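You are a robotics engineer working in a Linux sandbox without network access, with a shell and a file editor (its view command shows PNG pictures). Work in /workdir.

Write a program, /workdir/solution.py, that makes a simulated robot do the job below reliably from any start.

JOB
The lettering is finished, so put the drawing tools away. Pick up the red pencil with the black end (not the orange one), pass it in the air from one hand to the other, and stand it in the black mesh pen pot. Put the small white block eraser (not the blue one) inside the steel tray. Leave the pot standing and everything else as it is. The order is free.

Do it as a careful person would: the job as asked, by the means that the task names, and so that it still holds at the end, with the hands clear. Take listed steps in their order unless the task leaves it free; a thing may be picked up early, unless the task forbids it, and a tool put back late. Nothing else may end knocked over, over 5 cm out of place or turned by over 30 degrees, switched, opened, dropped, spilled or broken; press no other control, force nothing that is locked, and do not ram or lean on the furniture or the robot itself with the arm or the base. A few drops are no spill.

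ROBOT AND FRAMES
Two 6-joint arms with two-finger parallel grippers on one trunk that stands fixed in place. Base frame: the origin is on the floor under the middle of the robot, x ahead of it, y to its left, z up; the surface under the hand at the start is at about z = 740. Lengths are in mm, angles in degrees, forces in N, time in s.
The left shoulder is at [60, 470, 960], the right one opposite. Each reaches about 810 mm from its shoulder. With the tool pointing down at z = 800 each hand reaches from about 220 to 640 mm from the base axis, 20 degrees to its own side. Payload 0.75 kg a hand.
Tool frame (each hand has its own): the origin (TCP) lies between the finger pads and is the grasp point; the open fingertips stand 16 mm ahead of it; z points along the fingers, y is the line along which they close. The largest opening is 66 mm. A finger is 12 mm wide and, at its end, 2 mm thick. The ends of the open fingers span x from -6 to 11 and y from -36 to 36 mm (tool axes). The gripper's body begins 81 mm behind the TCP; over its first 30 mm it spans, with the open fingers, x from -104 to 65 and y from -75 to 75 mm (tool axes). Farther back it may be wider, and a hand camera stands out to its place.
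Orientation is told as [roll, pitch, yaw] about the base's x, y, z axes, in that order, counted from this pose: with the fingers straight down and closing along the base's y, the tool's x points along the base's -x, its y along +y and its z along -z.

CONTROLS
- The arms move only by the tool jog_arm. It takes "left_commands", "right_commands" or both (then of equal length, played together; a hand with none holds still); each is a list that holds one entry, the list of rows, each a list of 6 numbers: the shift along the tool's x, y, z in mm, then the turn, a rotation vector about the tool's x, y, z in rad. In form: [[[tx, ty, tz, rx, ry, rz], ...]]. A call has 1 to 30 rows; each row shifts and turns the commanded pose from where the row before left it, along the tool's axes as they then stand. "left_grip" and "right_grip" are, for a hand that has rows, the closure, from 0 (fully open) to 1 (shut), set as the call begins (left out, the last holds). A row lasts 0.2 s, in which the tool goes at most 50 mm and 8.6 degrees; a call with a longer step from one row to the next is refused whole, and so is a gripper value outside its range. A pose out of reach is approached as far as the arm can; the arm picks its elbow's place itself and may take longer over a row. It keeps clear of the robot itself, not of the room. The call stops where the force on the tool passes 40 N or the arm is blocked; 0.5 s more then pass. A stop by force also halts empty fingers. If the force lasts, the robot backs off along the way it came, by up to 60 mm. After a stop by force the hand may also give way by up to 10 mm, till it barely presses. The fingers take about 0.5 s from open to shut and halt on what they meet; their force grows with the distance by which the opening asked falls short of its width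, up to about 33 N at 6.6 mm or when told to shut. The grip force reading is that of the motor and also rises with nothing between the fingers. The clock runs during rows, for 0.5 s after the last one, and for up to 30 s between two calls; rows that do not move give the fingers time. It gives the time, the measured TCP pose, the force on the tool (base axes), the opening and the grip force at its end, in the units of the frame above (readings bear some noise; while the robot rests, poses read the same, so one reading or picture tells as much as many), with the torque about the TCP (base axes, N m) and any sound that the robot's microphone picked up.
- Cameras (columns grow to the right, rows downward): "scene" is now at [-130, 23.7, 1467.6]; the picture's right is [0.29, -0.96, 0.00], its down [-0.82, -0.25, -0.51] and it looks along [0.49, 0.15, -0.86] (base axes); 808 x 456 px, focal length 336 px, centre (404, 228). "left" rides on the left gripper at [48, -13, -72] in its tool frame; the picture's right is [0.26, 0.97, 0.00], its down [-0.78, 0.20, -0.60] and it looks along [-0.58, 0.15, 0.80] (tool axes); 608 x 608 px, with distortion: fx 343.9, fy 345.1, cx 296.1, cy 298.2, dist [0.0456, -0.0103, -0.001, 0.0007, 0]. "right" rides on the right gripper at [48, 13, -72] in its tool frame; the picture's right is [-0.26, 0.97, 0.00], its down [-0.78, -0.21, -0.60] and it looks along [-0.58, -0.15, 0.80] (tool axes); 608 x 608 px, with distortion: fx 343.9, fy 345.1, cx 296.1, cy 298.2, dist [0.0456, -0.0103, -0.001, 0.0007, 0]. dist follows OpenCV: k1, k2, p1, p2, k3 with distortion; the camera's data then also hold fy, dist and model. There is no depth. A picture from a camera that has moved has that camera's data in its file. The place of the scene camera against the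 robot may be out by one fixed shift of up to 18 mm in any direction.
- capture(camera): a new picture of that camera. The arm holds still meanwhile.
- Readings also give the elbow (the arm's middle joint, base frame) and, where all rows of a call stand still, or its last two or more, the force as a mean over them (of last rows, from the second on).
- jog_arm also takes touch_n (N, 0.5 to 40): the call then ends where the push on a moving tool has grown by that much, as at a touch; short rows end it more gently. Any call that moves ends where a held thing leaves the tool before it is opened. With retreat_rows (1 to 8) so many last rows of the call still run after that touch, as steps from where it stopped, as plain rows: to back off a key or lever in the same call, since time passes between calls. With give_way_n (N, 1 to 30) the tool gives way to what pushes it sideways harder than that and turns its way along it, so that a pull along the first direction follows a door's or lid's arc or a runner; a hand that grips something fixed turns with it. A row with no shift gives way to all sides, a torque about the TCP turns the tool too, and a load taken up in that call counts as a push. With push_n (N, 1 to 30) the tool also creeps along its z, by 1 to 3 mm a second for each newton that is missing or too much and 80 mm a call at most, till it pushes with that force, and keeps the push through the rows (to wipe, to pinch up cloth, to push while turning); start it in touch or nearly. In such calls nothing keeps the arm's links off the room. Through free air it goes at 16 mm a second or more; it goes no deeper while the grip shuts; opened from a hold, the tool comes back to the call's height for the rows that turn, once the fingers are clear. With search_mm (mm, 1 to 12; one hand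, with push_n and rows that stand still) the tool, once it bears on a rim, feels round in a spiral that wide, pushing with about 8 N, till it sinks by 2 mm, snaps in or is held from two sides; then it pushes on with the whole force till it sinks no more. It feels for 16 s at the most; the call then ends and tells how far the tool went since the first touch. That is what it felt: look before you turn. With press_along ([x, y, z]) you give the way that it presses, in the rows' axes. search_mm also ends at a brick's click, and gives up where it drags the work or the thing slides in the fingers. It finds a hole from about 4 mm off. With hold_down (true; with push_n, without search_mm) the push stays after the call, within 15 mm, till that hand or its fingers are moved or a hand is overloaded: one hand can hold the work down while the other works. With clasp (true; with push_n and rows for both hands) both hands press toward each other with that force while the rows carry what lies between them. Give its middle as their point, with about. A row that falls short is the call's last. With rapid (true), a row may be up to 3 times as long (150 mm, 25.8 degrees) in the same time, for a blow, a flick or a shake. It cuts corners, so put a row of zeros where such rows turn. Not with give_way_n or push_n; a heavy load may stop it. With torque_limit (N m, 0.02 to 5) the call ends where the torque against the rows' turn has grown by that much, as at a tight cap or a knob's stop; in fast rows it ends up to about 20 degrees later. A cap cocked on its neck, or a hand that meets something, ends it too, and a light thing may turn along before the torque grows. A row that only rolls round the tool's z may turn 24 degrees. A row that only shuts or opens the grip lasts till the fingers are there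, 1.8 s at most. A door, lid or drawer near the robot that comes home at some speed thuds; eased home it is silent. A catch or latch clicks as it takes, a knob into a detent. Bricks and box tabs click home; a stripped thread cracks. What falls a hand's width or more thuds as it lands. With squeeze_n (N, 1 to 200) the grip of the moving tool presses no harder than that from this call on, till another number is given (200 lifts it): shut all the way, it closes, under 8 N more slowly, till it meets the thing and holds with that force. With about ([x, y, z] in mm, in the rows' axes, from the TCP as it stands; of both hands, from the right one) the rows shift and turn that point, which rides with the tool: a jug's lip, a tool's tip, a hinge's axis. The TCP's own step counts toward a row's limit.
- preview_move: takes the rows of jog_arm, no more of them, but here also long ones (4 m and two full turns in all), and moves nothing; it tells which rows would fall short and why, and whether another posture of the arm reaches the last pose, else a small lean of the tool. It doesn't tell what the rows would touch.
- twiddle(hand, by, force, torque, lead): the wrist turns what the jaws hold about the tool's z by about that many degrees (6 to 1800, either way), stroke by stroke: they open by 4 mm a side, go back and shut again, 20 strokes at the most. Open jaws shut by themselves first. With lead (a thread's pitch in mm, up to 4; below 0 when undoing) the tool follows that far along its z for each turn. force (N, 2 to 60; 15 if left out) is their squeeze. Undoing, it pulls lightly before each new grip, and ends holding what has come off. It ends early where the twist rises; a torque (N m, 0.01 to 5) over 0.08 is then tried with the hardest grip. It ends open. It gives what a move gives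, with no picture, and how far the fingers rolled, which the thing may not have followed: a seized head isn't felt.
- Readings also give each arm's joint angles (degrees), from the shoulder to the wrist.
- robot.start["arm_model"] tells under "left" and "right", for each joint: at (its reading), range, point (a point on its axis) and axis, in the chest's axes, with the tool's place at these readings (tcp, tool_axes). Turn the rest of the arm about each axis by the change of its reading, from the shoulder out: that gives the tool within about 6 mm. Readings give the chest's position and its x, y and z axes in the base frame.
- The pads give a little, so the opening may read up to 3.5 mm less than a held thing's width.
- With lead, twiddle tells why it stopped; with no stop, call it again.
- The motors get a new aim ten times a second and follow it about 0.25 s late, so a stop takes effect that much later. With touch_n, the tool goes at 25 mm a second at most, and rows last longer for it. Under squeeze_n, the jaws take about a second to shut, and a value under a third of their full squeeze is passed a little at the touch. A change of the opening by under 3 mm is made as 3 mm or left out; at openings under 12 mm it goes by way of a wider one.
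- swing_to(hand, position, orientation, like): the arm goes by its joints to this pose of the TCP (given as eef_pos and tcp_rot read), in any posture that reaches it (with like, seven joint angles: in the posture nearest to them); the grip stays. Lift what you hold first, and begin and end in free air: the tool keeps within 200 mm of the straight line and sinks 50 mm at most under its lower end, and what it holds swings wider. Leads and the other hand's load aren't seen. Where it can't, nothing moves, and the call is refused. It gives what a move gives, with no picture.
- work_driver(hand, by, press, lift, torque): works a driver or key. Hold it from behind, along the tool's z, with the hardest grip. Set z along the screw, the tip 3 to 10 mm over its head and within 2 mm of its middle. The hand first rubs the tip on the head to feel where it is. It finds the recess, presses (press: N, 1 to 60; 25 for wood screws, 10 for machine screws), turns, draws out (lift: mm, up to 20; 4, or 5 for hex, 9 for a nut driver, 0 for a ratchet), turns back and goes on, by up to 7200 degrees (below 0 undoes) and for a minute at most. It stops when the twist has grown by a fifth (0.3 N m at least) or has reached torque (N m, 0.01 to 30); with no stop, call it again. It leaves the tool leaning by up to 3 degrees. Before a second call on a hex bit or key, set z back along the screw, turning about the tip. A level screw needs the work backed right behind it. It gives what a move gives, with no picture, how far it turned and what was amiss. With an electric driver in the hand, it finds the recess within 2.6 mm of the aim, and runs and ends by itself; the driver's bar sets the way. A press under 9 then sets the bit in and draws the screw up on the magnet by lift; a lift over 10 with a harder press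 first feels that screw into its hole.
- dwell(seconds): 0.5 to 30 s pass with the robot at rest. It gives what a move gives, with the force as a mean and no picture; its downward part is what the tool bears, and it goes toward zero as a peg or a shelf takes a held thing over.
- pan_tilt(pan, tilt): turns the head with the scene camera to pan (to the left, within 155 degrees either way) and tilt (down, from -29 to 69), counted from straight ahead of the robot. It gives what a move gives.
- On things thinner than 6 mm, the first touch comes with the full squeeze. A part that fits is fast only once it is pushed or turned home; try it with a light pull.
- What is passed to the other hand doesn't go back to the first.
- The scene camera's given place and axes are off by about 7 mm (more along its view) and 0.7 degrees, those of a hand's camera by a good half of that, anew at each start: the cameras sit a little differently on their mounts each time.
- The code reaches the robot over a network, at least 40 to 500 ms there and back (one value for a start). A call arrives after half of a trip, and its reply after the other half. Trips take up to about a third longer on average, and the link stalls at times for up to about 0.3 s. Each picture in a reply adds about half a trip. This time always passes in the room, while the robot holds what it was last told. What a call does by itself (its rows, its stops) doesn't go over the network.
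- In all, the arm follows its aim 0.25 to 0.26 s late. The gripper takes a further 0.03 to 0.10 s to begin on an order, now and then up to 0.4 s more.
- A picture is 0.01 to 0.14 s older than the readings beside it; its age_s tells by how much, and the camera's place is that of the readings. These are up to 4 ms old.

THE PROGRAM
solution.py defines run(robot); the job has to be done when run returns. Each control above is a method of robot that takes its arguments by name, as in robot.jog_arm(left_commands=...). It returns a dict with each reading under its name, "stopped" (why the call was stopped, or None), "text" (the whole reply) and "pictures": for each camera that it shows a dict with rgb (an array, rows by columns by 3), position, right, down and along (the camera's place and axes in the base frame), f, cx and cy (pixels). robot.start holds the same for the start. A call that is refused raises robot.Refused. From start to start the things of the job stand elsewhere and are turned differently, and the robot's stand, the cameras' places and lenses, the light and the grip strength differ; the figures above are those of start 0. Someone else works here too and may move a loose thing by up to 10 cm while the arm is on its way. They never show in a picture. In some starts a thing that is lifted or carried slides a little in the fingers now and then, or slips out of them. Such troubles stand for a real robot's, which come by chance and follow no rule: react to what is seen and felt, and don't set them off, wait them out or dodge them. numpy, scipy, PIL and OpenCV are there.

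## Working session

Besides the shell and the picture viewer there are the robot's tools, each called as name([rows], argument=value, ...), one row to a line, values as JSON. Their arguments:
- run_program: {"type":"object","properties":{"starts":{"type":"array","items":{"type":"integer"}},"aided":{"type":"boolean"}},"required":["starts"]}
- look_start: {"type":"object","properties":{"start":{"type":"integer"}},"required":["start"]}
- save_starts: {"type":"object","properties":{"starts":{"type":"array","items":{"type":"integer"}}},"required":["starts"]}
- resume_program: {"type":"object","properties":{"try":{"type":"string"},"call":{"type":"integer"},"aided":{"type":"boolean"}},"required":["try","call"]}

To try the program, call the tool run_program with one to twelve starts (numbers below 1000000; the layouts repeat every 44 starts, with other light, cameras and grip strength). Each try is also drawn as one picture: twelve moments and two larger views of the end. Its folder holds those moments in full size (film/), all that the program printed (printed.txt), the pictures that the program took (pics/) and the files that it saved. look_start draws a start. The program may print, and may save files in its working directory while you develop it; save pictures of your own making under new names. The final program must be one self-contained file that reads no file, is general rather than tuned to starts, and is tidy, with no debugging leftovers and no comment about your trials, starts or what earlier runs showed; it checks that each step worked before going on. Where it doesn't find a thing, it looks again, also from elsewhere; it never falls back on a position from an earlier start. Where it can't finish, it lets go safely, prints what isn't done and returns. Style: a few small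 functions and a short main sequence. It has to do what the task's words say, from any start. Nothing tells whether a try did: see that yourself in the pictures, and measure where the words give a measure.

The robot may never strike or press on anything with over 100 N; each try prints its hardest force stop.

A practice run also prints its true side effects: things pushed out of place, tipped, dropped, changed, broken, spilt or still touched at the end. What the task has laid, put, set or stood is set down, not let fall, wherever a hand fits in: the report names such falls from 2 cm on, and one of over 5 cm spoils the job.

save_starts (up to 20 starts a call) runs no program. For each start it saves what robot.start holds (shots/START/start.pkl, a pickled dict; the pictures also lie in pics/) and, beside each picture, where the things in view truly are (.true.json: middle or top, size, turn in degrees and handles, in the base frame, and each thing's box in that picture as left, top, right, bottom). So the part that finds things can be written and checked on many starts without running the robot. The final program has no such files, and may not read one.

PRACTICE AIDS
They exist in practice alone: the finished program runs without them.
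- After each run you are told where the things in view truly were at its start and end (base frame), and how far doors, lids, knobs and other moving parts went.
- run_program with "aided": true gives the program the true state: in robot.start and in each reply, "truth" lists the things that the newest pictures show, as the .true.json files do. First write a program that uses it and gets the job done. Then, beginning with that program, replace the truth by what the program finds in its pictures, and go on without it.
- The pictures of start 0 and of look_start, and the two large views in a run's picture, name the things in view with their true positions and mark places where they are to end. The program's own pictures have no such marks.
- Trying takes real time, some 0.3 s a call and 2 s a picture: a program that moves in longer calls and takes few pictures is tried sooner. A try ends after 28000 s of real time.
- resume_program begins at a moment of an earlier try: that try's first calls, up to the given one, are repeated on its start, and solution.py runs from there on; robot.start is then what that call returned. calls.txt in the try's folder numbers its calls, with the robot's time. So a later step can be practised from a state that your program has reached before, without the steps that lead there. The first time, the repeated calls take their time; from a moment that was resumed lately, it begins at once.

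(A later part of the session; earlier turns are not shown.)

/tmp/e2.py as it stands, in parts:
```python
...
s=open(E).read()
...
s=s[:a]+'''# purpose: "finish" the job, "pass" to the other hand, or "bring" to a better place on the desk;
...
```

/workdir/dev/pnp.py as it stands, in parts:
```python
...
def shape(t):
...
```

View /workdir/runs/037_start42/film.png

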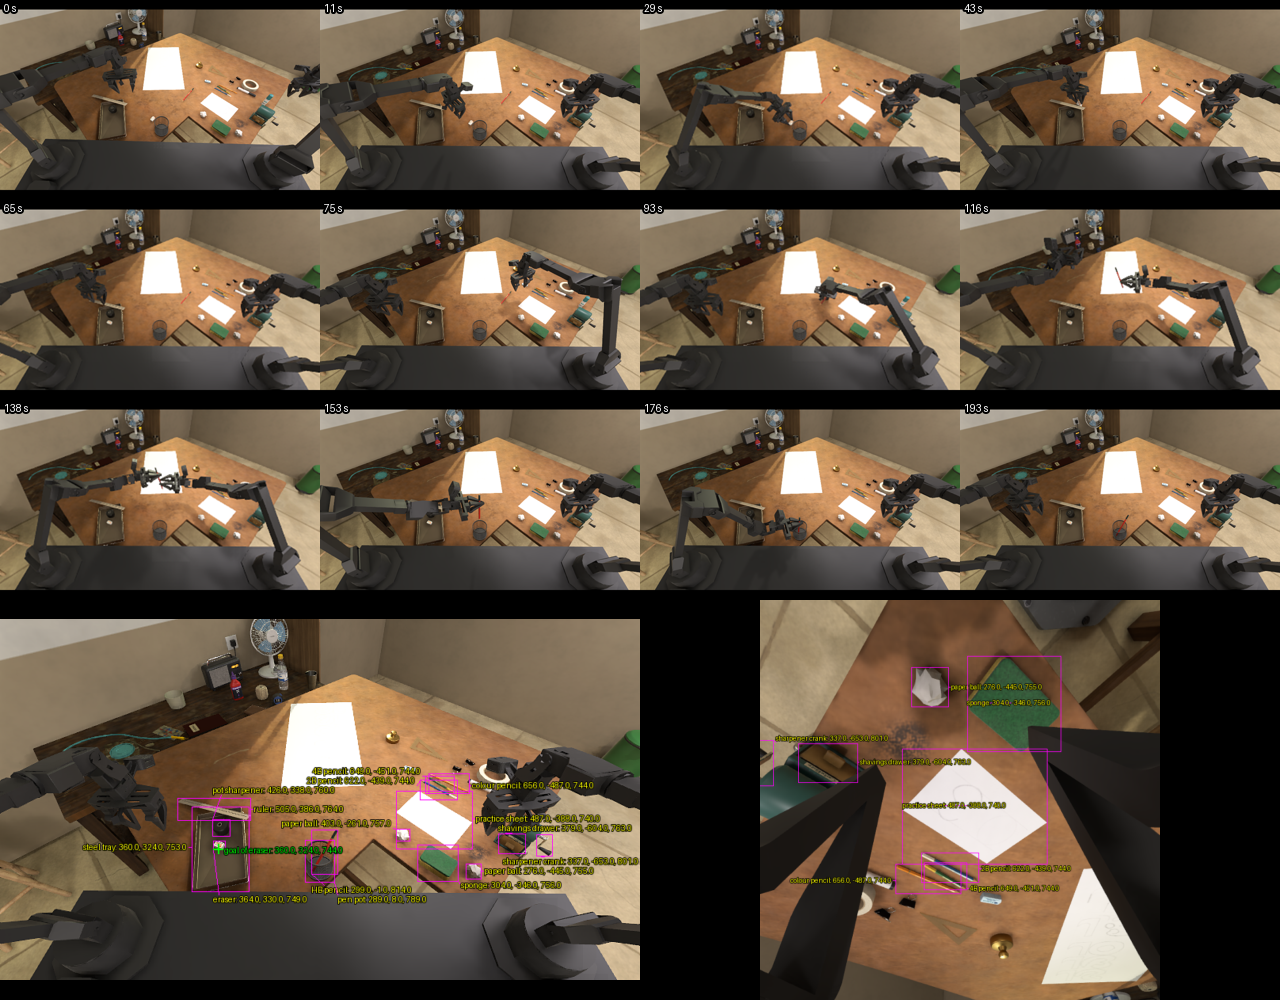

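run_program(starts=[90417,231806,358273,412999,507124,583660,649031,720458,796215,843702,918347,977588])

```text
start 90417: the program ran to its end; ended at 157 s after 95 calls; force stops 0; side effects: none; picture: runs/038_start90417/film.png
truly, at the start (base frame, mm): HB pencil middle [467.0, -237.0, 744.0], turned 177.0 degrees; pen pot top [336.0, -84.0, 744.0], turned -98.0 degrees; eraser middle [533.0, 41.0, 745.0], turned -73.0 degrees; steel tray top [360.0, 253.0, 744.0], turned -166.0 degrees; pen pot middle [336.0, -84.0, 789.0], turned -98.0 degrees; paper ball middle [403.0, -332.0, 757.0]; steel tray middle [360.0, 253.0, 753.0], turned -166.0 degrees; pot sharpener middle [426.0, 267.0, 760.0], turned -135.0 degrees; sponge middle [304.0, -417.0, 756.0]; ruler middle [505.0, 315.0, 764.0], turned -112.0 degrees; practice sheet middle [487.0, -459.0, 740.0], its own corners [[509.0, -332.0, 740.0], [361.0, -481.0, 740.0], [465.0, -585.0, 740.0], [614.0, -437.0, 740.0]], 100% lying open; paper ball middle [277.0, -516.0, 755.0]
truly, at the end (base frame, mm): HB pencil middle [338.0, -68.0, 816.0], turned -98.0 degrees; eraser middle [336.0, 240.0, 749.0], turned -38.0 degrees; steel tray top [360.0, 253.0, 744.0], turned -166.0 degrees; sponge middle [304.0, -417.0, 756.0]; paper ball middle [277.0, -516.0, 755.0]; paper ball middle [403.0, -332.0, 757.0]; steel tray middle [360.0, 253.0, 753.0], turned -166.0 degrees; pot sharpener middle [426.0, 267.0, 760.0], turned -135.0 degrees; practice sheet middle [487.0, -459.0, 740.0], its own corners [[509.0, -332.0, 740.0], [361.0, -481.0, 740.0], [465.0, -585.0, 740.0], [614.0, -437.0, 740.0]], 100% lying open; ruler middle [505.0, 315.0, 764.0], turned -111.0 degrees; shavings drawer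 middle [379.0, -675.0, 763.0], slid to 0.0 (shut 0.0, open 46.0); sharpener crank middle [337.0, -724.0, 801.0], turned to 0.0 degrees (shut 0.0, open 360.0); pen pot middle [336.0, -84.0, 789.0], turned -98.0 degrees; 2B pencil middle [622.0, -509.0, 744.0], turned -131.0 degrees; 4B pencil middle [649.0, -522.0, 744.0], turned -137.0 degrees
truly, parts that move: shavings drawer slides from 0 (shut) to 46 (open) mm: 0 at the start, 0 to 0 on the way, 0 at the end; sharpener crank turns from 0 (shut) to 360 (open) degrees: 0 at the start, 0 to 0 on the way, 0 at the end

start 231806: the program ran to its end; ended at 159 s after 107 calls; force stops 0; side effects: none; picture: runs/038_start231806/film.png
truly, at the start (base frame, mm): HB pencil middle [563.0, -213.0, 744.0], turned 163.0 degrees; pen pot top [376.0, -86.0, 744.0], turned 100.0 degrees; eraser middle [473.0, 12.0, 745.0], turned 165.0 degrees; steel tray top [395.0, 288.0, 744.0], turned -166.0 degrees; pen pot middle [376.0, -86.0, 789.0], turned 100.0 degrees; paper ball middle [438.0, -296.0, 757.0]; sponge middle [339.0, -382.0, 756.0]; steel tray middle [395.0, 288.0, 753.0], turned -166.0 degrees; pot sharpener middle [462.0, 302.0, 760.0], turned -135.0 degrees; practice sheet middle [523.0, -424.0, 740.0], its own corners [[544.0, -297.0, 740.0], [396.0, -445.0, 740.0], [501.0, -550.0, 740.0], [649.0, -402.0, 740.0]], 100% lying open; paper ball middle [312.0, -481.0, 755.0]; ruler middle [540.0, 350.0, 764.0], turned -112.0 degrees
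truly, at the end (base frame, mm): HB pencil middle [387.0, -100.0, 816.0], turned 135.0 degrees; pen pot top [376.0, -87.0, 744.0], turned 100.0 degrees; eraser middle [389.0, 292.0, 749.0], turned 157.0 degrees; steel tray top [395.0, 288.0, 744.0], turned -166.0 degrees; paper ball middle [312.0, -481.0, 755.0]; sponge middle [339.0, -382.0, 756.0]; steel tray middle [395.0, 288.0, 753.0], turned -166.0 degrees; paper ball middle [438.0, -296.0, 757.0]; pot sharpener middle [462.0, 302.0, 760.0], turned -135.0 degrees; sharpener crank middle [372.0, -688.0, 801.0], turned to 0.0 degrees (shut 0.0, open 360.0); shavings drawer middle [414.0, -639.0, 763.0], slid to 0.0 (shut 0.0, open 46.0); practice sheet middle [523.0, -424.0, 740.0], its own corners [[544.0, -297.0, 740.0], [396.0, -445.0, 740.0], [501.0, -550.0, 740.0], [649.0, -402.0, 740.0]], 100% lying open; ruler middle [540.0, 350.0, 764.0], turned -111.0 degrees; pen pot middle [376.0, -87.0, 789.0], turned 100.0 degrees; 2B pencil middle [657.0, -474.0, 744.0], turned -131.0 degrees
truly, parts that move: sharpener crank turns from 0 (shut) to 360 (open) degrees: 0 at the start, 0 to 0 on the way, 0 at the end; shavings drawer slides from 0 (shut) to 46 (open) mm: 0 at the start, 0 to 0 on the way, 0 at the end

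start 358273: the program ran to its end; ended at 170 s after 103 calls; force stops 0; side effects: none; picture: runs/038_start358273/film.png
truly, at the start (base frame, mm): HB pencil middle [491.0, -270.0, 744.0], turned -102.0 degrees; pen pot top [413.0, -191.0, 744.0], turned 54.0 degrees; eraser middle [390.0, -76.0, 745.0], turned -64.0 degrees; steel tray top [360.0, 253.0, 744.0], turned -166.0 degrees; paper ball middle [403.0, -332.0, 757.0]; pen pot middle [413.0, -191.0, 789.0], turned 54.0 degrees; practice sheet middle [487.0, -459.0, 740.0], its own corners [[509.0, -332.0, 740.0], [361.0, -481.0, 740.0], [465.0, -585.0, 740.0], [614.0, -437.0, 740.0]], 100% lying open; sponge middle [304.0, -417.0, 756.0]; 2B pencil middle [622.0, -509.0, 744.0], turned -131.0 degrees; 4B pencil middle [649.0, -522.0, 744.0], turned -137.0 degrees; paper ball middle [276.0, -516.0, 755.0]; eraser middle [728.0, -424.0, 746.0], turned -110.0 degrees; steel tray middle [360.0, 253.0, 753.0], turned -166.0 degrees; pot sharpener middle [426.0, 267.0, 760.0], turned -135.0 degrees; colour pencil middle [656.0, -557.0, 744.0], turned -129.0 degrees; ruler middle [505.0, 315.0, 764.0], turned -112.0 degrees
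truly, at the end (base frame, mm): HB pencil middle [413.0, -175.0, 816.0], turned -85.0 degrees; pen pot top [413.0, -192.0, 744.0], turned 54.0 degrees; eraser middle [342.0, 240.0, 749.0], turned -39.0 degrees; steel tray top [360.0, 253.0, 744.0], turned -166.0 degrees; sponge middle [304.0, -417.0, 756.0]; paper ball middle [276.0, -516.0, 755.0]; paper ball middle [403.0, -332.0, 757.0]; steel tray middle [360.0, 253.0, 753.0], turned -166.0 degrees; pot sharpener middle [426.0, 267.0, 760.0], turned -135.0 degrees; practice sheet middle [487.0, -459.0, 740.0], its own corners [[509.0, -332.0, 740.0], [361.0, -481.0, 740.0], [465.0, -585.0, 740.0], [614.0, -437.0, 740.0]], 100% lying open; ruler middle [505.0, 315.0, 764.0], turned -111.0 degrees; pen pot middle [413.0, -192.0, 789.0], turned 54.0 degrees; shavings drawer middle [379.0, -675.0, 763.0], slid to 0.0 (shut 0.0, open 46.0); sharpener crank middle [337.0, -724.0, 801.0], turned to 0.0 degrees (shut 0.0, open 360.0); 2B pencil middle [622.0, -509.0, 744.0], turned -131.0 degrees; 4B pencil middle [649.0, -522.0, 744.0], turned -137.0 degrees
truly, parts that move: shavings drawer slides from 0 (shut) to 46 (open) mm: 0 at the start, 0 to 0 on the way, 0 at the end; sharpener crank turns from 0 (shut) to 360 (open) degrees: 0 at the start, 0 to 0 on the way, 0 at the end

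start 412999: the program ran to its end; ended at 157 s after 101 calls; force stops 0; side effects: none; picture: runs/038_start412999/film.png
truly, at the start (base frame, mm): HB pencil middle [515.0, -264.0, 744.0], turned 138.0 degrees; pen pot top [334.0, -69.0, 744.0], turned 9.0 degrees; eraser middle [514.0, -70.0, 745.0], turned 149.0 degrees; steel tray top [360.0, 253.0, 744.0], turned -166.0 degrees; pot sharpener middle [426.0, 267.0, 760.0], turned -135.0 degrees; steel tray middle [360.0, 253.0, 753.0], turned -166.0 degrees; pen pot middle [334.0, -69.0, 789.0], turned 9.0 degrees; ruler middle [505.0, 315.0, 764.0], turned -112.0 degrees; paper ball middle [403.0, -332.0, 757.0]; sponge middle [304.0, -417.0, 756.0]; practice sheet middle [487.0, -459.0, 740.0], its own corners [[509.0, -332.0, 740.0], [361.0, -481.0, 740.0], [465.0, -585.0, 740.0], [614.0, -437.0, 740.0]], 100% lying open; paper ball middle [277.0, -516.0, 755.0]
truly, at the end (base frame, mm): HB pencil middle [331.0, -72.0, 830.0], turned -42.0 degrees; pen pot top [334.0, -69.0, 744.0], turned 9.0 degrees; eraser middle [332.0, 243.0, 749.0], turned 144.0 degrees; steel tray top [360.0, 253.0, 744.0], turned -166.0 degrees; sponge middle [304.0, -417.0, 756.0]; paper ball middle [277.0, -516.0, 755.0]; paper ball middle [403.0, -332.0, 757.0]; steel tray middle [360.0, 253.0, 753.0], turned -166.0 degrees; pot sharpener middle [426.0, 267.0, 760.0], turned -135.0 degrees; practice sheet middle [487.0, -459.0, 740.0], its own corners [[509.0, -332.0, 740.0], [361.0, -481.0, 740.0], [465.0, -585.0, 740.0], [614.0, -437.0, 740.0]], 100% lying open; ruler middle [505.0, 315.0, 764.0], turned -111.0 degrees; shavings drawer middle [379.0, -675.0, 763.0], slid to 0.0 (shut 0.0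, open 46.0); sharpener crank middle [337.0, -724.0, 801.0], turned to 0.0 degrees (shut 0.0, open 360.0); pen pot middle [334.0, -69.0, 789.0], turned 9.0 degrees; 2B pencil middle [622.0, -509.0, 744.0], turned -131.0 degrees; 4B pencil middle [649.0, -522.0, 744.0], turned -137.0 degrees
truly, parts that move: shavings drawer slides from 0 (shut) to 46 (open) mm: 0 at the start, 0 to 0 on the way, 0 at the end; sharpener crank turns from 0 (shut) to 360 (open) degrees: 0 at the start, 0 to 0 on the way, 0 at the end

start 507124: the program ran to its end; ended at 155 s after 100 calls; force stops 0; side effects: none; picture: runs/038_start507124/film.png
truly, at the start (base frame, mm): HB pencil middle [447.0, -227.0, 744.0], turned 41.0 degrees; pen pot top [352.0, -37.0, 744.0], turned 53.0 degrees; eraser middle [539.0, 79.0, 745.0], turned 60.0 degrees; steel tray top [395.0, 289.0, 744.0], turned -166.0 degrees; pen pot middle [352.0, -37.0, 789.0], turned 53.0 degrees; steel tray middle [395.0, 289.0, 753.0], turned -166.0 degrees; pot sharpener middle [462.0, 302.0, 760.0], turned -135.0 degrees; ruler middle [540.0, 350.0, 764.0], turned -112.0 degrees; paper ball middle [438.0, -296.0, 757.0]; sponge middle [339.0, -382.0, 756.0]
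truly, at the end (base frame, mm): HB pencil middle [356.0, -52.0, 814.0], turned -56.0 degrees; pen pot top [352.0, -37.0, 744.0], turned 53.0 degrees; eraser middle [382.0, 284.0, 749.0], turned 66.0 degrees; steel tray top [395.0, 289.0, 744.0], turned -166.0 degrees; paper ball middle [312.0, -480.0, 755.0]; sponge middle [339.0, -382.0, 756.0]; steel tray middle [395.0, 289.0, 753.0], turned -166.0 degrees; paper ball middle [438.0, -296.0, 757.0]; pot sharpener middle [462.0, 302.0, 760.0], turned -135.0 degrees; sharpener crank middle [373.0, -688.0, 801.0], turned to 0.0 degrees (shut 0.0, open 360.0); shavings drawer middle [415.0, -639.0, 763.0], slid to 0.0 (shut 0.0, open 46.0); practice sheet middle [523.0, -423.0, 740.0], its own corners [[545.0, -297.0, 740.0], [396.0, -445.0, 740.0], [501.0, -550.0, 740.0], [649.0, -402.0, 740.0]], 100% lying open; ruler middle [540.0, 350.0, 764.0], turned -111.0 degrees; pen pot middle [352.0, -37.0, 789.0], turned 53.0 degrees; 2B pencil middle [658.0, -474.0, 744.0], turned -131.0 degrees
truly, parts that move: sharpener crank turns from 0 (shut) to 360 (open) degrees: 0 at the start, 0 to 0 on the way, 0 at the end; shavings drawer slides from 0 (shut) to 46 (open) mm: 0 at the start, 0 to 0 on the way, 0 at the end

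start 583660: the program ran to its end; ended at 286 s after 160 calls; force stops 0; side effects: none; picture: runs/038_start583660/film.png
truly, at the start (base frame, mm): HB pencil middle [552.0, -110.0, 744.0], turned -81.0 degrees; pen pot top [410.0, 17.0, 744.0], turned -149.0 degrees; eraser middle [453.0, -64.0, 745.0], turned 61.0 degrees; steel tray top [360.0, 253.0, 744.0], turned -166.0 degrees; paper ball middle [403.0, -332.0, 757.0]; pen pot middle [410.0, 17.0, 789.0], turned -149.0 degrees; pot sharpener middle [426.0, 267.0, 760.0], turned -135.0 degrees; steel tray middle [360.0, 253.0, 753.0], turned -166.0 degrees; sponge middle [304.0, -417.0, 756.0]; ruler middle [505.0, 315.0, 764.0], turned -112.0 degrees; practice sheet middle [487.0, -459.0, 740.0], its own corners [[509.0, -332.0, 740.0], [361.0, -481.0, 740.0], [465.0, -585.0, 740.0], [614.0, -437.0, 740.0]], 100% lying open; paper ball middle [277.0, -516.0, 755.0]
truly, at the end (base frame, mm): HB pencil middle [402.0, 12.0, 830.0], turned 61.0 degrees; eraser middle [344.0, 266.0, 749.0], turned 147.0 degrees; steel tray top [360.0, 253.0, 744.0], turned -166.0 degrees; sponge middle [304.0, -417.0, 756.0]; paper ball middle [277.0, -516.0, 755.0]; paper ball middle [403.0, -332.0, 757.0]; steel tray middle [360.0, 253.0, 753.0], turned -166.0 degrees; pot sharpener middle [426.0, 267.0, 760.0], turned -135.0 degrees; practice sheet middle [487.0, -459.0, 740.0], its own corners [[509.0, -332.0, 740.0], [361.0, -481.0, 740.0], [465.0, -585.0, 740.0], [614.0, -437.0, 740.0]], 100% lying open; ruler middle [505.0, 315.0, 764.0], turned -111.0 degrees; shavings drawer middle [379.0, -675.0, 763.0], slid to 0.0 (shut 0.0, open 46.0); sharpener crank middle [337.0, -724.0, 801.0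], turned to 0.0 degrees (shut 0.0, open 360.0); 2B pencil middle [622.0, -509.0, 744.0], turned -131.0 degrees; 4B pencil middle [649.0, -522.0, 744.0], turned -137.0 degrees
truly, parts that move: shavings drawer slides from 0 (shut) to 46 (open) mm: 0 at the start, 0 to 0 on the way, 0 at the end; sharpener crank turns from 0 (shut) to 360 (open) degrees: 0 at the start, 0 to 0 on the way, 0 at the end

start 649031: the program ran to its end; ended at 171 s after 98 calls; force stops 0; side effects: none; picture: runs/038_start649031/film.png
truly, at the start (base frame, mm): HB pencil middle [564.0, -222.0, 744.0], turned 72.0 degrees; pen pot top [366.0, -41.0, 744.0], turned -94.0 degrees; eraser middle [566.0, 51.0, 745.0], turned 37.0 degrees; steel tray top [360.0, 253.0, 744.0], turned -166.0 degrees; pot sharpener middle [426.0, 267.0, 760.0], turned -135.0 degrees; pen pot middle [366.0, -41.0, 789.0], turned -94.0 degrees; steel tray middle [360.0, 253.0, 753.0], turned -166.0 degrees; paper ball middle [403.0, -332.0, 757.0]; ruler middle [505.0, 315.0, 764.0], turned -112.0 degrees; sponge middle [304.0, -417.0, 756.0]; practice sheet middle [487.0, -459.0, 740.0], its own corners [[509.0, -332.0, 740.0], [361.0, -481.0, 740.0], [465.0, -585.0, 740.0], [614.0, -437.0, 740.0]], 100% lying open; paper ball middle [277.0, -516.0, 755.0]
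truly, at the end (base frame, mm): HB pencil middle [375.0, -52.0, 814.0], turned -46.0 degrees; eraser middle [336.0, 261.0, 749.0], turned 59.0 degrees; steel tray top [360.0, 253.0, 744.0], turned -166.0 degrees; sponge middle [304.0, -417.0, 756.0]; paper ball middle [277.0, -516.0, 755.0]; paper ball middle [403.0, -332.0, 757.0]; steel tray middle [360.0, 253.0, 753.0], turned -166.0 degrees; pot sharpener middle [426.0, 267.0, 760.0], turned -135.0 degrees; practice sheet middle [487.0, -459.0, 740.0], its own corners [[509.0, -332.0, 740.0], [361.0, -481.0, 740.0], [465.0, -585.0, 740.0], [614.0, -437.0, 740.0]], 100% lying open; ruler middle [505.0, 315.0, 764.0], turned -111.0 degrees; shavings drawer middle [379.0, -675.0, 763.0], slid to 0.0 (shut 0.0, open 46.0); sharpener crank middle [337.0, -724.0, 801.0], turned to 0.0 degrees (shut 0.0, open 360.0); 2B pencil middle [622.0, -509.0, 744.0], turned -131.0 degrees; pen pot middle [366.0, -41.0, 789.0], turned -94.0 degrees; 4B pencil middle [649.0, -522.0, 744.0], turned -137.0 degrees
truly, parts that move: shavings drawer slides from 0 (shut) to 46 (open) mm: 0 at the start, 0 to 0 on the way, 0 at the end; sharpener crank turns from 0 (shut) to 360 (open) degrees: 0 at the start, 0 to 0 on the way, 0 at the end

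start 720458: the program ran to its end; ended at 252 s after 122 calls; force stops 0; side effects: none; picture: runs/038_start720458/film.png
truly, at the start (base frame, mm): HB pencil middle [503.0, -291.0, 744.0], turned 140.0 degrees; eraser middle [544.0, -115.0, 745.0], turned -25.0 degrees; steel tray top [395.0, 218.0, 744.0], turned -166.0 degrees; pen pot middle [470.0, -166.0, 789.0], turned 135.0 degrees; paper ball middle [438.0, -367.0, 757.0]; steel tray middle [395.0, 218.0, 753.0], turned -166.0 degrees; pot sharpener middle [462.0, 231.0, 760.0], turned -135.0 degrees; sponge middle [339.0, -453.0, 756.0]; ruler middle [540.0, 280.0, 764.0], turned -112.0 degrees; practice sheet middle [523.0, -494.0, 740.0], its own corners [[544.0, -368.0, 740.0], [396.0, -516.0, 740.0], [501.0, -621.0, 740.0], [649.0, -472.0, 740.0]], 100% lying open; paper ball middle [312.0, -551.0, 755.0]
truly, at the end (base frame, mm): HB pencil middle [454.0, -153.0, 816.0], turned -85.0 degrees; pen pot top [460.0, -169.0, 744.0], turned 134.0 degrees; eraser middle [374.0, 208.0, 749.0], turned 141.0 degrees; steel tray top [395.0, 218.0, 744.0], turned -166.0 degrees; sponge middle [339.0, -453.0, 756.0]; paper ball middle [312.0, -551.0, 755.0]; paper ball middle [438.0, -367.0, 757.0]; steel tray middle [395.0, 218.0, 753.0], turned -166.0 degrees; pot sharpener middle [462.0, 231.0, 760.0], turned -135.0 degrees; practice sheet middle [523.0, -494.0, 740.0], its own corners [[544.0, -368.0, 740.0], [396.0, -516.0, 740.0], [501.0, -621.0, 740.0], [649.0, -472.0, 740.0]], 100% lying open; ruler middle [540.0, 279.0, 764.0], turned -111.0 degrees; pen pot middle [460.0, -169.0, 789.0], turned 134.0 degrees; shavings drawer middle [414.0, -710.0, 763.0], slid to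 0.0 (shut 0.0, open 46.0); sharpener crank middle [372.0, -759.0, 801.0], turned to 0.0 degrees (shut 0.0, open 360.0)
truly, parts that move: shavings drawer slides from 0 (shut) to 46 (open) mm: 0 at the start, 0 to 0 on the way, 0 at the end; sharpener crank turns from 0 (shut) to 360 (open) degrees: 0 at the start, 0 to 0 on the way, 0 at the end

start 796215: the program ran to its end; ended at 176 s after 106 calls; force stops 0; side effects: none; picture: runs/038_start796215/film.png
truly, at the start (base frame, mm): HB pencil middle [562.0, -135.0, 744.0], turned -6.0 degrees; pen pot top [359.0, -83.0, 744.0], turned 170.0 degrees; eraser middle [543.0, 100.0, 745.0], turned -12.0 degrees; steel tray top [360.0, 253.0, 744.0], turned -166.0 degrees; pen pot middle [359.0, -83.0, 789.0], turned 170.0 degrees; paper ball middle [403.0, -332.0, 757.0]; steel tray middle [360.0, 253.0, 753.0], turned -166.0 degrees; pot sharpener middle [426.0, 267.0, 760.0], turned -135.0 degrees; sponge middle [304.0, -417.0, 756.0]; ruler middle [505.0, 315.0, 764.0], turned -112.0 degrees; practice sheet middle [487.0, -459.0, 740.0], its own corners [[509.0, -332.0, 740.0], [361.0, -481.0, 740.0], [465.0, -585.0, 740.0], [614.0, -437.0, 740.0]], 100% lying open; paper ball middle [276.0, -516.0, 755.0]
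truly, at the end (base frame, mm): HB pencil middle [357.0, -69.0, 814.0], turned 106.0 degrees; eraser middle [336.0, 238.0, 749.0], turned -41.0 degrees; steel tray top [360.0, 253.0, 744.0], turned -166.0 degrees; sponge middle [304.0, -417.0, 756.0]; paper ball middle [276.0, -516.0, 755.0]; paper ball middle [403.0, -332.0, 757.0]; steel tray middle [360.0, 253.0, 753.0], turned -166.0 degrees; pot sharpener middle [426.0, 267.0, 760.0], turned -135.0 degrees; practice sheet middle [487.0, -459.0, 740.0], its own corners [[509.0, -332.0, 740.0], [361.0, -481.0, 740.0], [465.0, -585.0, 740.0], [614.0, -437.0, 740.0]], 100% lying open; ruler middle [505.0, 315.0, 764.0], turned -111.0 degrees; shavings drawer middle [379.0, -675.0, 763.0], slid to 0.0 (shut 0.0, open 46.0); sharpener crank middle [337.0, -724.0, 801.0], turned to 0.0 degrees (shut 0.0, open 360.0); pen pot middle [359.0, -83.0, 789.0], turned 170.0 degrees; 2B pencil middle [622.0, -509.0, 744.0], turned -131.0 degrees; 4B pencil middle [649.0, -522.0, 744.0], turned -137.0 degrees
truly, parts that move: shavings drawer slides from 0 (shut) to 46 (open) mm: 0 at the start, 0 to 0 on the way, 0 at the end; sharpener crank turns from 0 (shut) to 360 (open) degrees: 0 at the start, 0 to 0 on the way, 0 at the end

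start 843702: the program ran to its end; ended at 222 s after 125 calls; force stops 0; side effects: none; picture: runs/038_start843702/film.png
truly, at the start (base frame, mm): HB pencil middle [503.0, -291.0, 744.0], turned 140.0 degrees; pen pot top [470.0, -166.0, 744.0], turned 135.0 degrees; eraser middle [544.0, -115.0, 745.0], turned -25.0 degrees; steel tray top [395.0, 218.0, 744.0], turned -166.0 degrees; pen pot middle [470.0, -166.0, 789.0], turned 135.0 degrees; steel tray middle [395.0, 218.0, 753.0], turned -166.0 degrees; paper ball middle [438.0, -367.0, 757.0]; pot sharpener middle [462.0, 231.0, 760.0], turned -135.0 degrees; sponge middle [339.0, -453.0, 756.0]; ruler middle [540.0, 280.0, 764.0], turned -112.0 degrees; practice sheet middle [523.0, -494.0, 740.0], its own corners [[544.0, -368.0, 740.0], [396.0, -516.0, 740.0], [501.0, -621.0, 740.0], [649.0, -472.0, 740.0]], 100% lying open; paper ball middle [312.0, -551.0, 755.0]
truly, at the end (base frame, mm): HB pencil middle [461.0, -155.0, 816.0], turned -75.0 degrees; eraser middle [373.0, 212.0, 749.0], turned 141.0 degrees; steel tray top [395.0, 218.0, 744.0], turned -166.0 degrees; sponge middle [339.0, -453.0, 756.0]; paper ball middle [312.0, -551.0, 755.0]; paper ball middle [438.0, -367.0, 757.0]; steel tray middle [395.0, 218.0, 753.0], turned -166.0 degrees; pot sharpener middle [462.0, 231.0, 760.0], turned -135.0 degrees; practice sheet middle [523.0, -494.0, 740.0], its own corners [[544.0, -368.0, 740.0], [396.0, -516.0, 740.0], [501.0, -621.0, 740.0], [649.0, -472.0, 740.0]], 100% lying open; ruler middle [540.0, 280.0, 764.0], turned -111.0 degrees; pen pot middle [466.0, -171.0, 789.0], turned 137.0 degrees; shavings drawer middle [414.0, -710.0, 763.0], slid to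 0.0 (shut 0.0, open 46.0); sharpener crank middle [372.0, -759.0, 801.0], turned to 0.0 degrees (shut 0.0, open 360.0)
truly, parts that move: shavings drawer slides from 0 (shut) to 46 (open) mm: 0 at the start, 0 to 0 on the way, 0 at the end; sharpener crank turns from 0 (shut) to 360 (open) degrees: 0 at the start, 0 to 0 on the way, 0 at the end

start 918347: the program ran to its end; ended at 155 s after 97 calls; force stops 0; side effects: none; picture: runs/038_start918347/film.png
truly, at the start (base frame, mm): HB pencil middle [522.0, -215.0, 744.0], turned -144.0 degrees; pen pot top [305.0, -20.0, 744.0], turned -34.0 degrees; eraser middle [392.0, 13.0, 745.0], turned -83.0 degrees; steel tray top [395.0, 288.0, 744.0], turned -166.0 degrees; pen pot middle [305.0, -20.0, 789.0], turned -34.0 degrees; paper ball middle [438.0, -296.0, 757.0]; steel tray middle [395.0, 288.0, 753.0], turned -166.0 degrees; sponge middle [339.0, -382.0, 756.0]; pot sharpener middle [462.0, 302.0, 760.0], turned -135.0 degrees; practice sheet middle [523.0, -424.0, 740.0], its own corners [[544.0, -297.0, 740.0], [396.0, -445.0, 740.0], [501.0, -550.0, 740.0], [649.0, -402.0, 740.0]], 100% lying open; ruler middle [540.0, 350.0, 764.0], turned -112.0 degrees; paper ball middle [312.0, -481.0, 755.0]
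truly, at the end (base frame, mm): HB pencil middle [296.0, -21.0, 830.0], turned -161.0 degrees; eraser middle [377.0, 288.0, 749.0], turned -27.0 degrees; steel tray top [395.0, 288.0, 744.0], turned -166.0 degrees; paper ball middle [312.0, -481.0, 755.0]; sponge middle [339.0, -382.0, 756.0]; steel tray middle [395.0, 288.0, 753.0], turned -166.0 degrees; paper ball middle [438.0, -296.0, 757.0]; pot sharpener middle [462.0, 302.0, 760.0], turned -135.0 degrees; sharpener crank middle [372.0, -688.0, 801.0], turned to 0.0 degrees (shut 0.0, open 360.0); shavings drawer middle [414.0, -639.0, 763.0], slid to 0.0 (shut 0.0, open 46.0); practice sheet middle [523.0, -424.0, 740.0], its own corners [[544.0, -297.0, 740.0], [396.0, -445.0, 740.0], [501.0, -550.0, 740.0], [649.0, -402.0, 740.0]], 100% lying open; ruler middle [540.0, 350.0, 764.0], turned -111.0 degrees; 2B pencil middle [657.0, -474.0, 744.0], turned -131.0 degrees; pen pot middle [306.0, -20.0, 789.0], turned -34.0 degrees
truly, parts that move: sharpener crank turns from 0 (shut) to 360 (open) degrees: 0 at the start, 0 to 0 on the way, 0 at the end; shavings drawer slides from 0 (shut) to 46 (open) mm: 0 at the start, 0 to 0 on the way, 0 at the end

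start 977588: the program ran to its end; ended at 181 s after 108 calls; force stops 0; side effects: none; picture: runs/038_start977588/film.png
truly, at the start (base frame, mm): HB pencil middle [593.0, -144.0, 744.0], turned 69.0 degrees; pen pot top [429.0, -78.0, 744.0], turned 68.0 degrees; eraser middle [414.0, 33.0, 745.0], turned 121.0 degrees; steel tray top [395.0, 288.0, 744.0], turned -166.0 degrees; pen pot middle [429.0, -78.0, 789.0], turned 68.0 degrees; paper ball middle [438.0, -296.0, 757.0]; steel tray middle [395.0, 288.0, 753.0], turned -166.0 degrees; pot sharpener middle [462.0, 302.0, 760.0], turned -135.0 degrees; sponge middle [339.0, -382.0, 756.0]; ruler middle [540.0, 350.0, 764.0], turned -112.0 degrees; practice sheet middle [523.0, -424.0, 740.0], its own corners [[544.0, -297.0, 740.0], [396.0, -445.0, 740.0], [501.0, -550.0, 740.0], [649.0, -402.0, 740.0]], 100% lying open; paper ball middle [312.0, -481.0, 755.0]
truly, at the end (base frame, mm): HB pencil middle [422.0, -65.0, 814.0], turned 118.0 degrees; eraser middle [379.0, 285.0, 749.0], turned 147.0 degrees; steel tray top [395.0, 288.0, 744.0], turned -166.0 degrees; paper ball middle [312.0, -481.0, 755.0]; sponge middle [339.0, -382.0, 756.0]; steel tray middle [395.0, 288.0, 753.0], turned -166.0 degrees; paper ball middle [438.0, -296.0, 757.0]; pot sharpener middle [462.0, 302.0, 760.0], turned -135.0 degrees; sharpener crank middle [372.0, -688.0, 801.0], turned to 0.0 degrees (shut 0.0, open 360.0); shavings drawer middle [414.0, -639.0, 763.0], slid to 0.0 (shut 0.0, open 46.0); practice sheet middle [523.0, -424.0, 740.0], its own corners [[544.0, -297.0, 740.0], [396.0, -445.0, 740.0], [501.0, -550.0, 740.0], [649.0, -402.0, 740.0]], 100% lying open; ruler middle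 [540.0, 350.0, 764.0], turned -111.0 degrees; pen pot middle [429.0, -78.0, 789.0], turned 68.0 degrees; 2B pencil middle [657.0, -474.0, 744.0], turned -131.0 degrees
truly, parts that move: sharpener crank turns from 0 (shut) to 360 (open) degrees: 0 at the start, 0 to 0 on the way, 0 at the end; shavings drawer slides from 0 (shut) to 46 (open) mm: 0 at the start, 0 to 0 on the way, 0 at the end
```

```bash
cd /workdir && echo "printed:"; grep . runs/03[78]_*/printed.txt; md5sum solution.py runs/038_start583660/solution.py; python3 - <<'E'
import glob,cv2,numpy as np
ds=sorted(glob.glob('/workdir/runs/037_*'))+sorted(glob.glob('/workdir/runs/038_*'),key=lambda s:int(s.split('start')[1]))
ims=[]
for d in ds:
    im=cv2.imread(sorted(glob.glob(d+'/film/*.png'))[-1]); h,w=im.shape[:2]
    c=im[int(.40*h):int(.80*h),int(.24*w):int(.68*w)]
    c=cv2.resize(c,(356,182),interpolation=cv2.INTER_CUBIC); cv2.putText(c,d.split('start')[1],(3,14),0,.5,(0,255,255),1); ims.append(c)
cv2.imwrite('/workdir/view/ends.png',np.vstack([np.hstack(ims[k:k+4]) for k in range(0,20,4)]))
E
```

```text
printed:
c6e867418309a9f2cc01ab06649c4583  solution.py
c6e867418309a9f2cc01ab06649c4583  runs/038_start583660/solution.py
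```

View /workdir/view/ends.png

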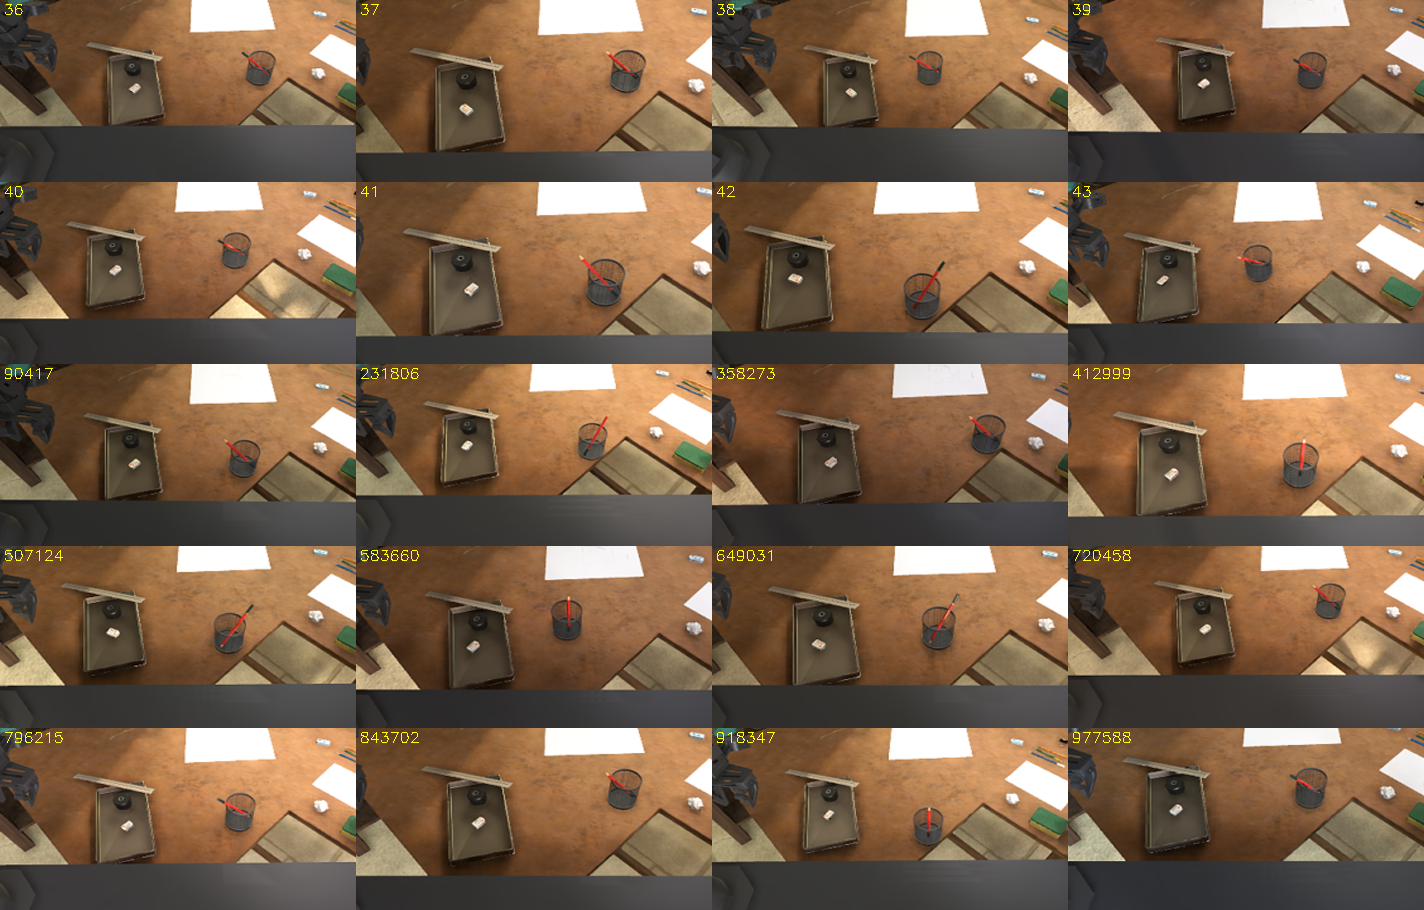

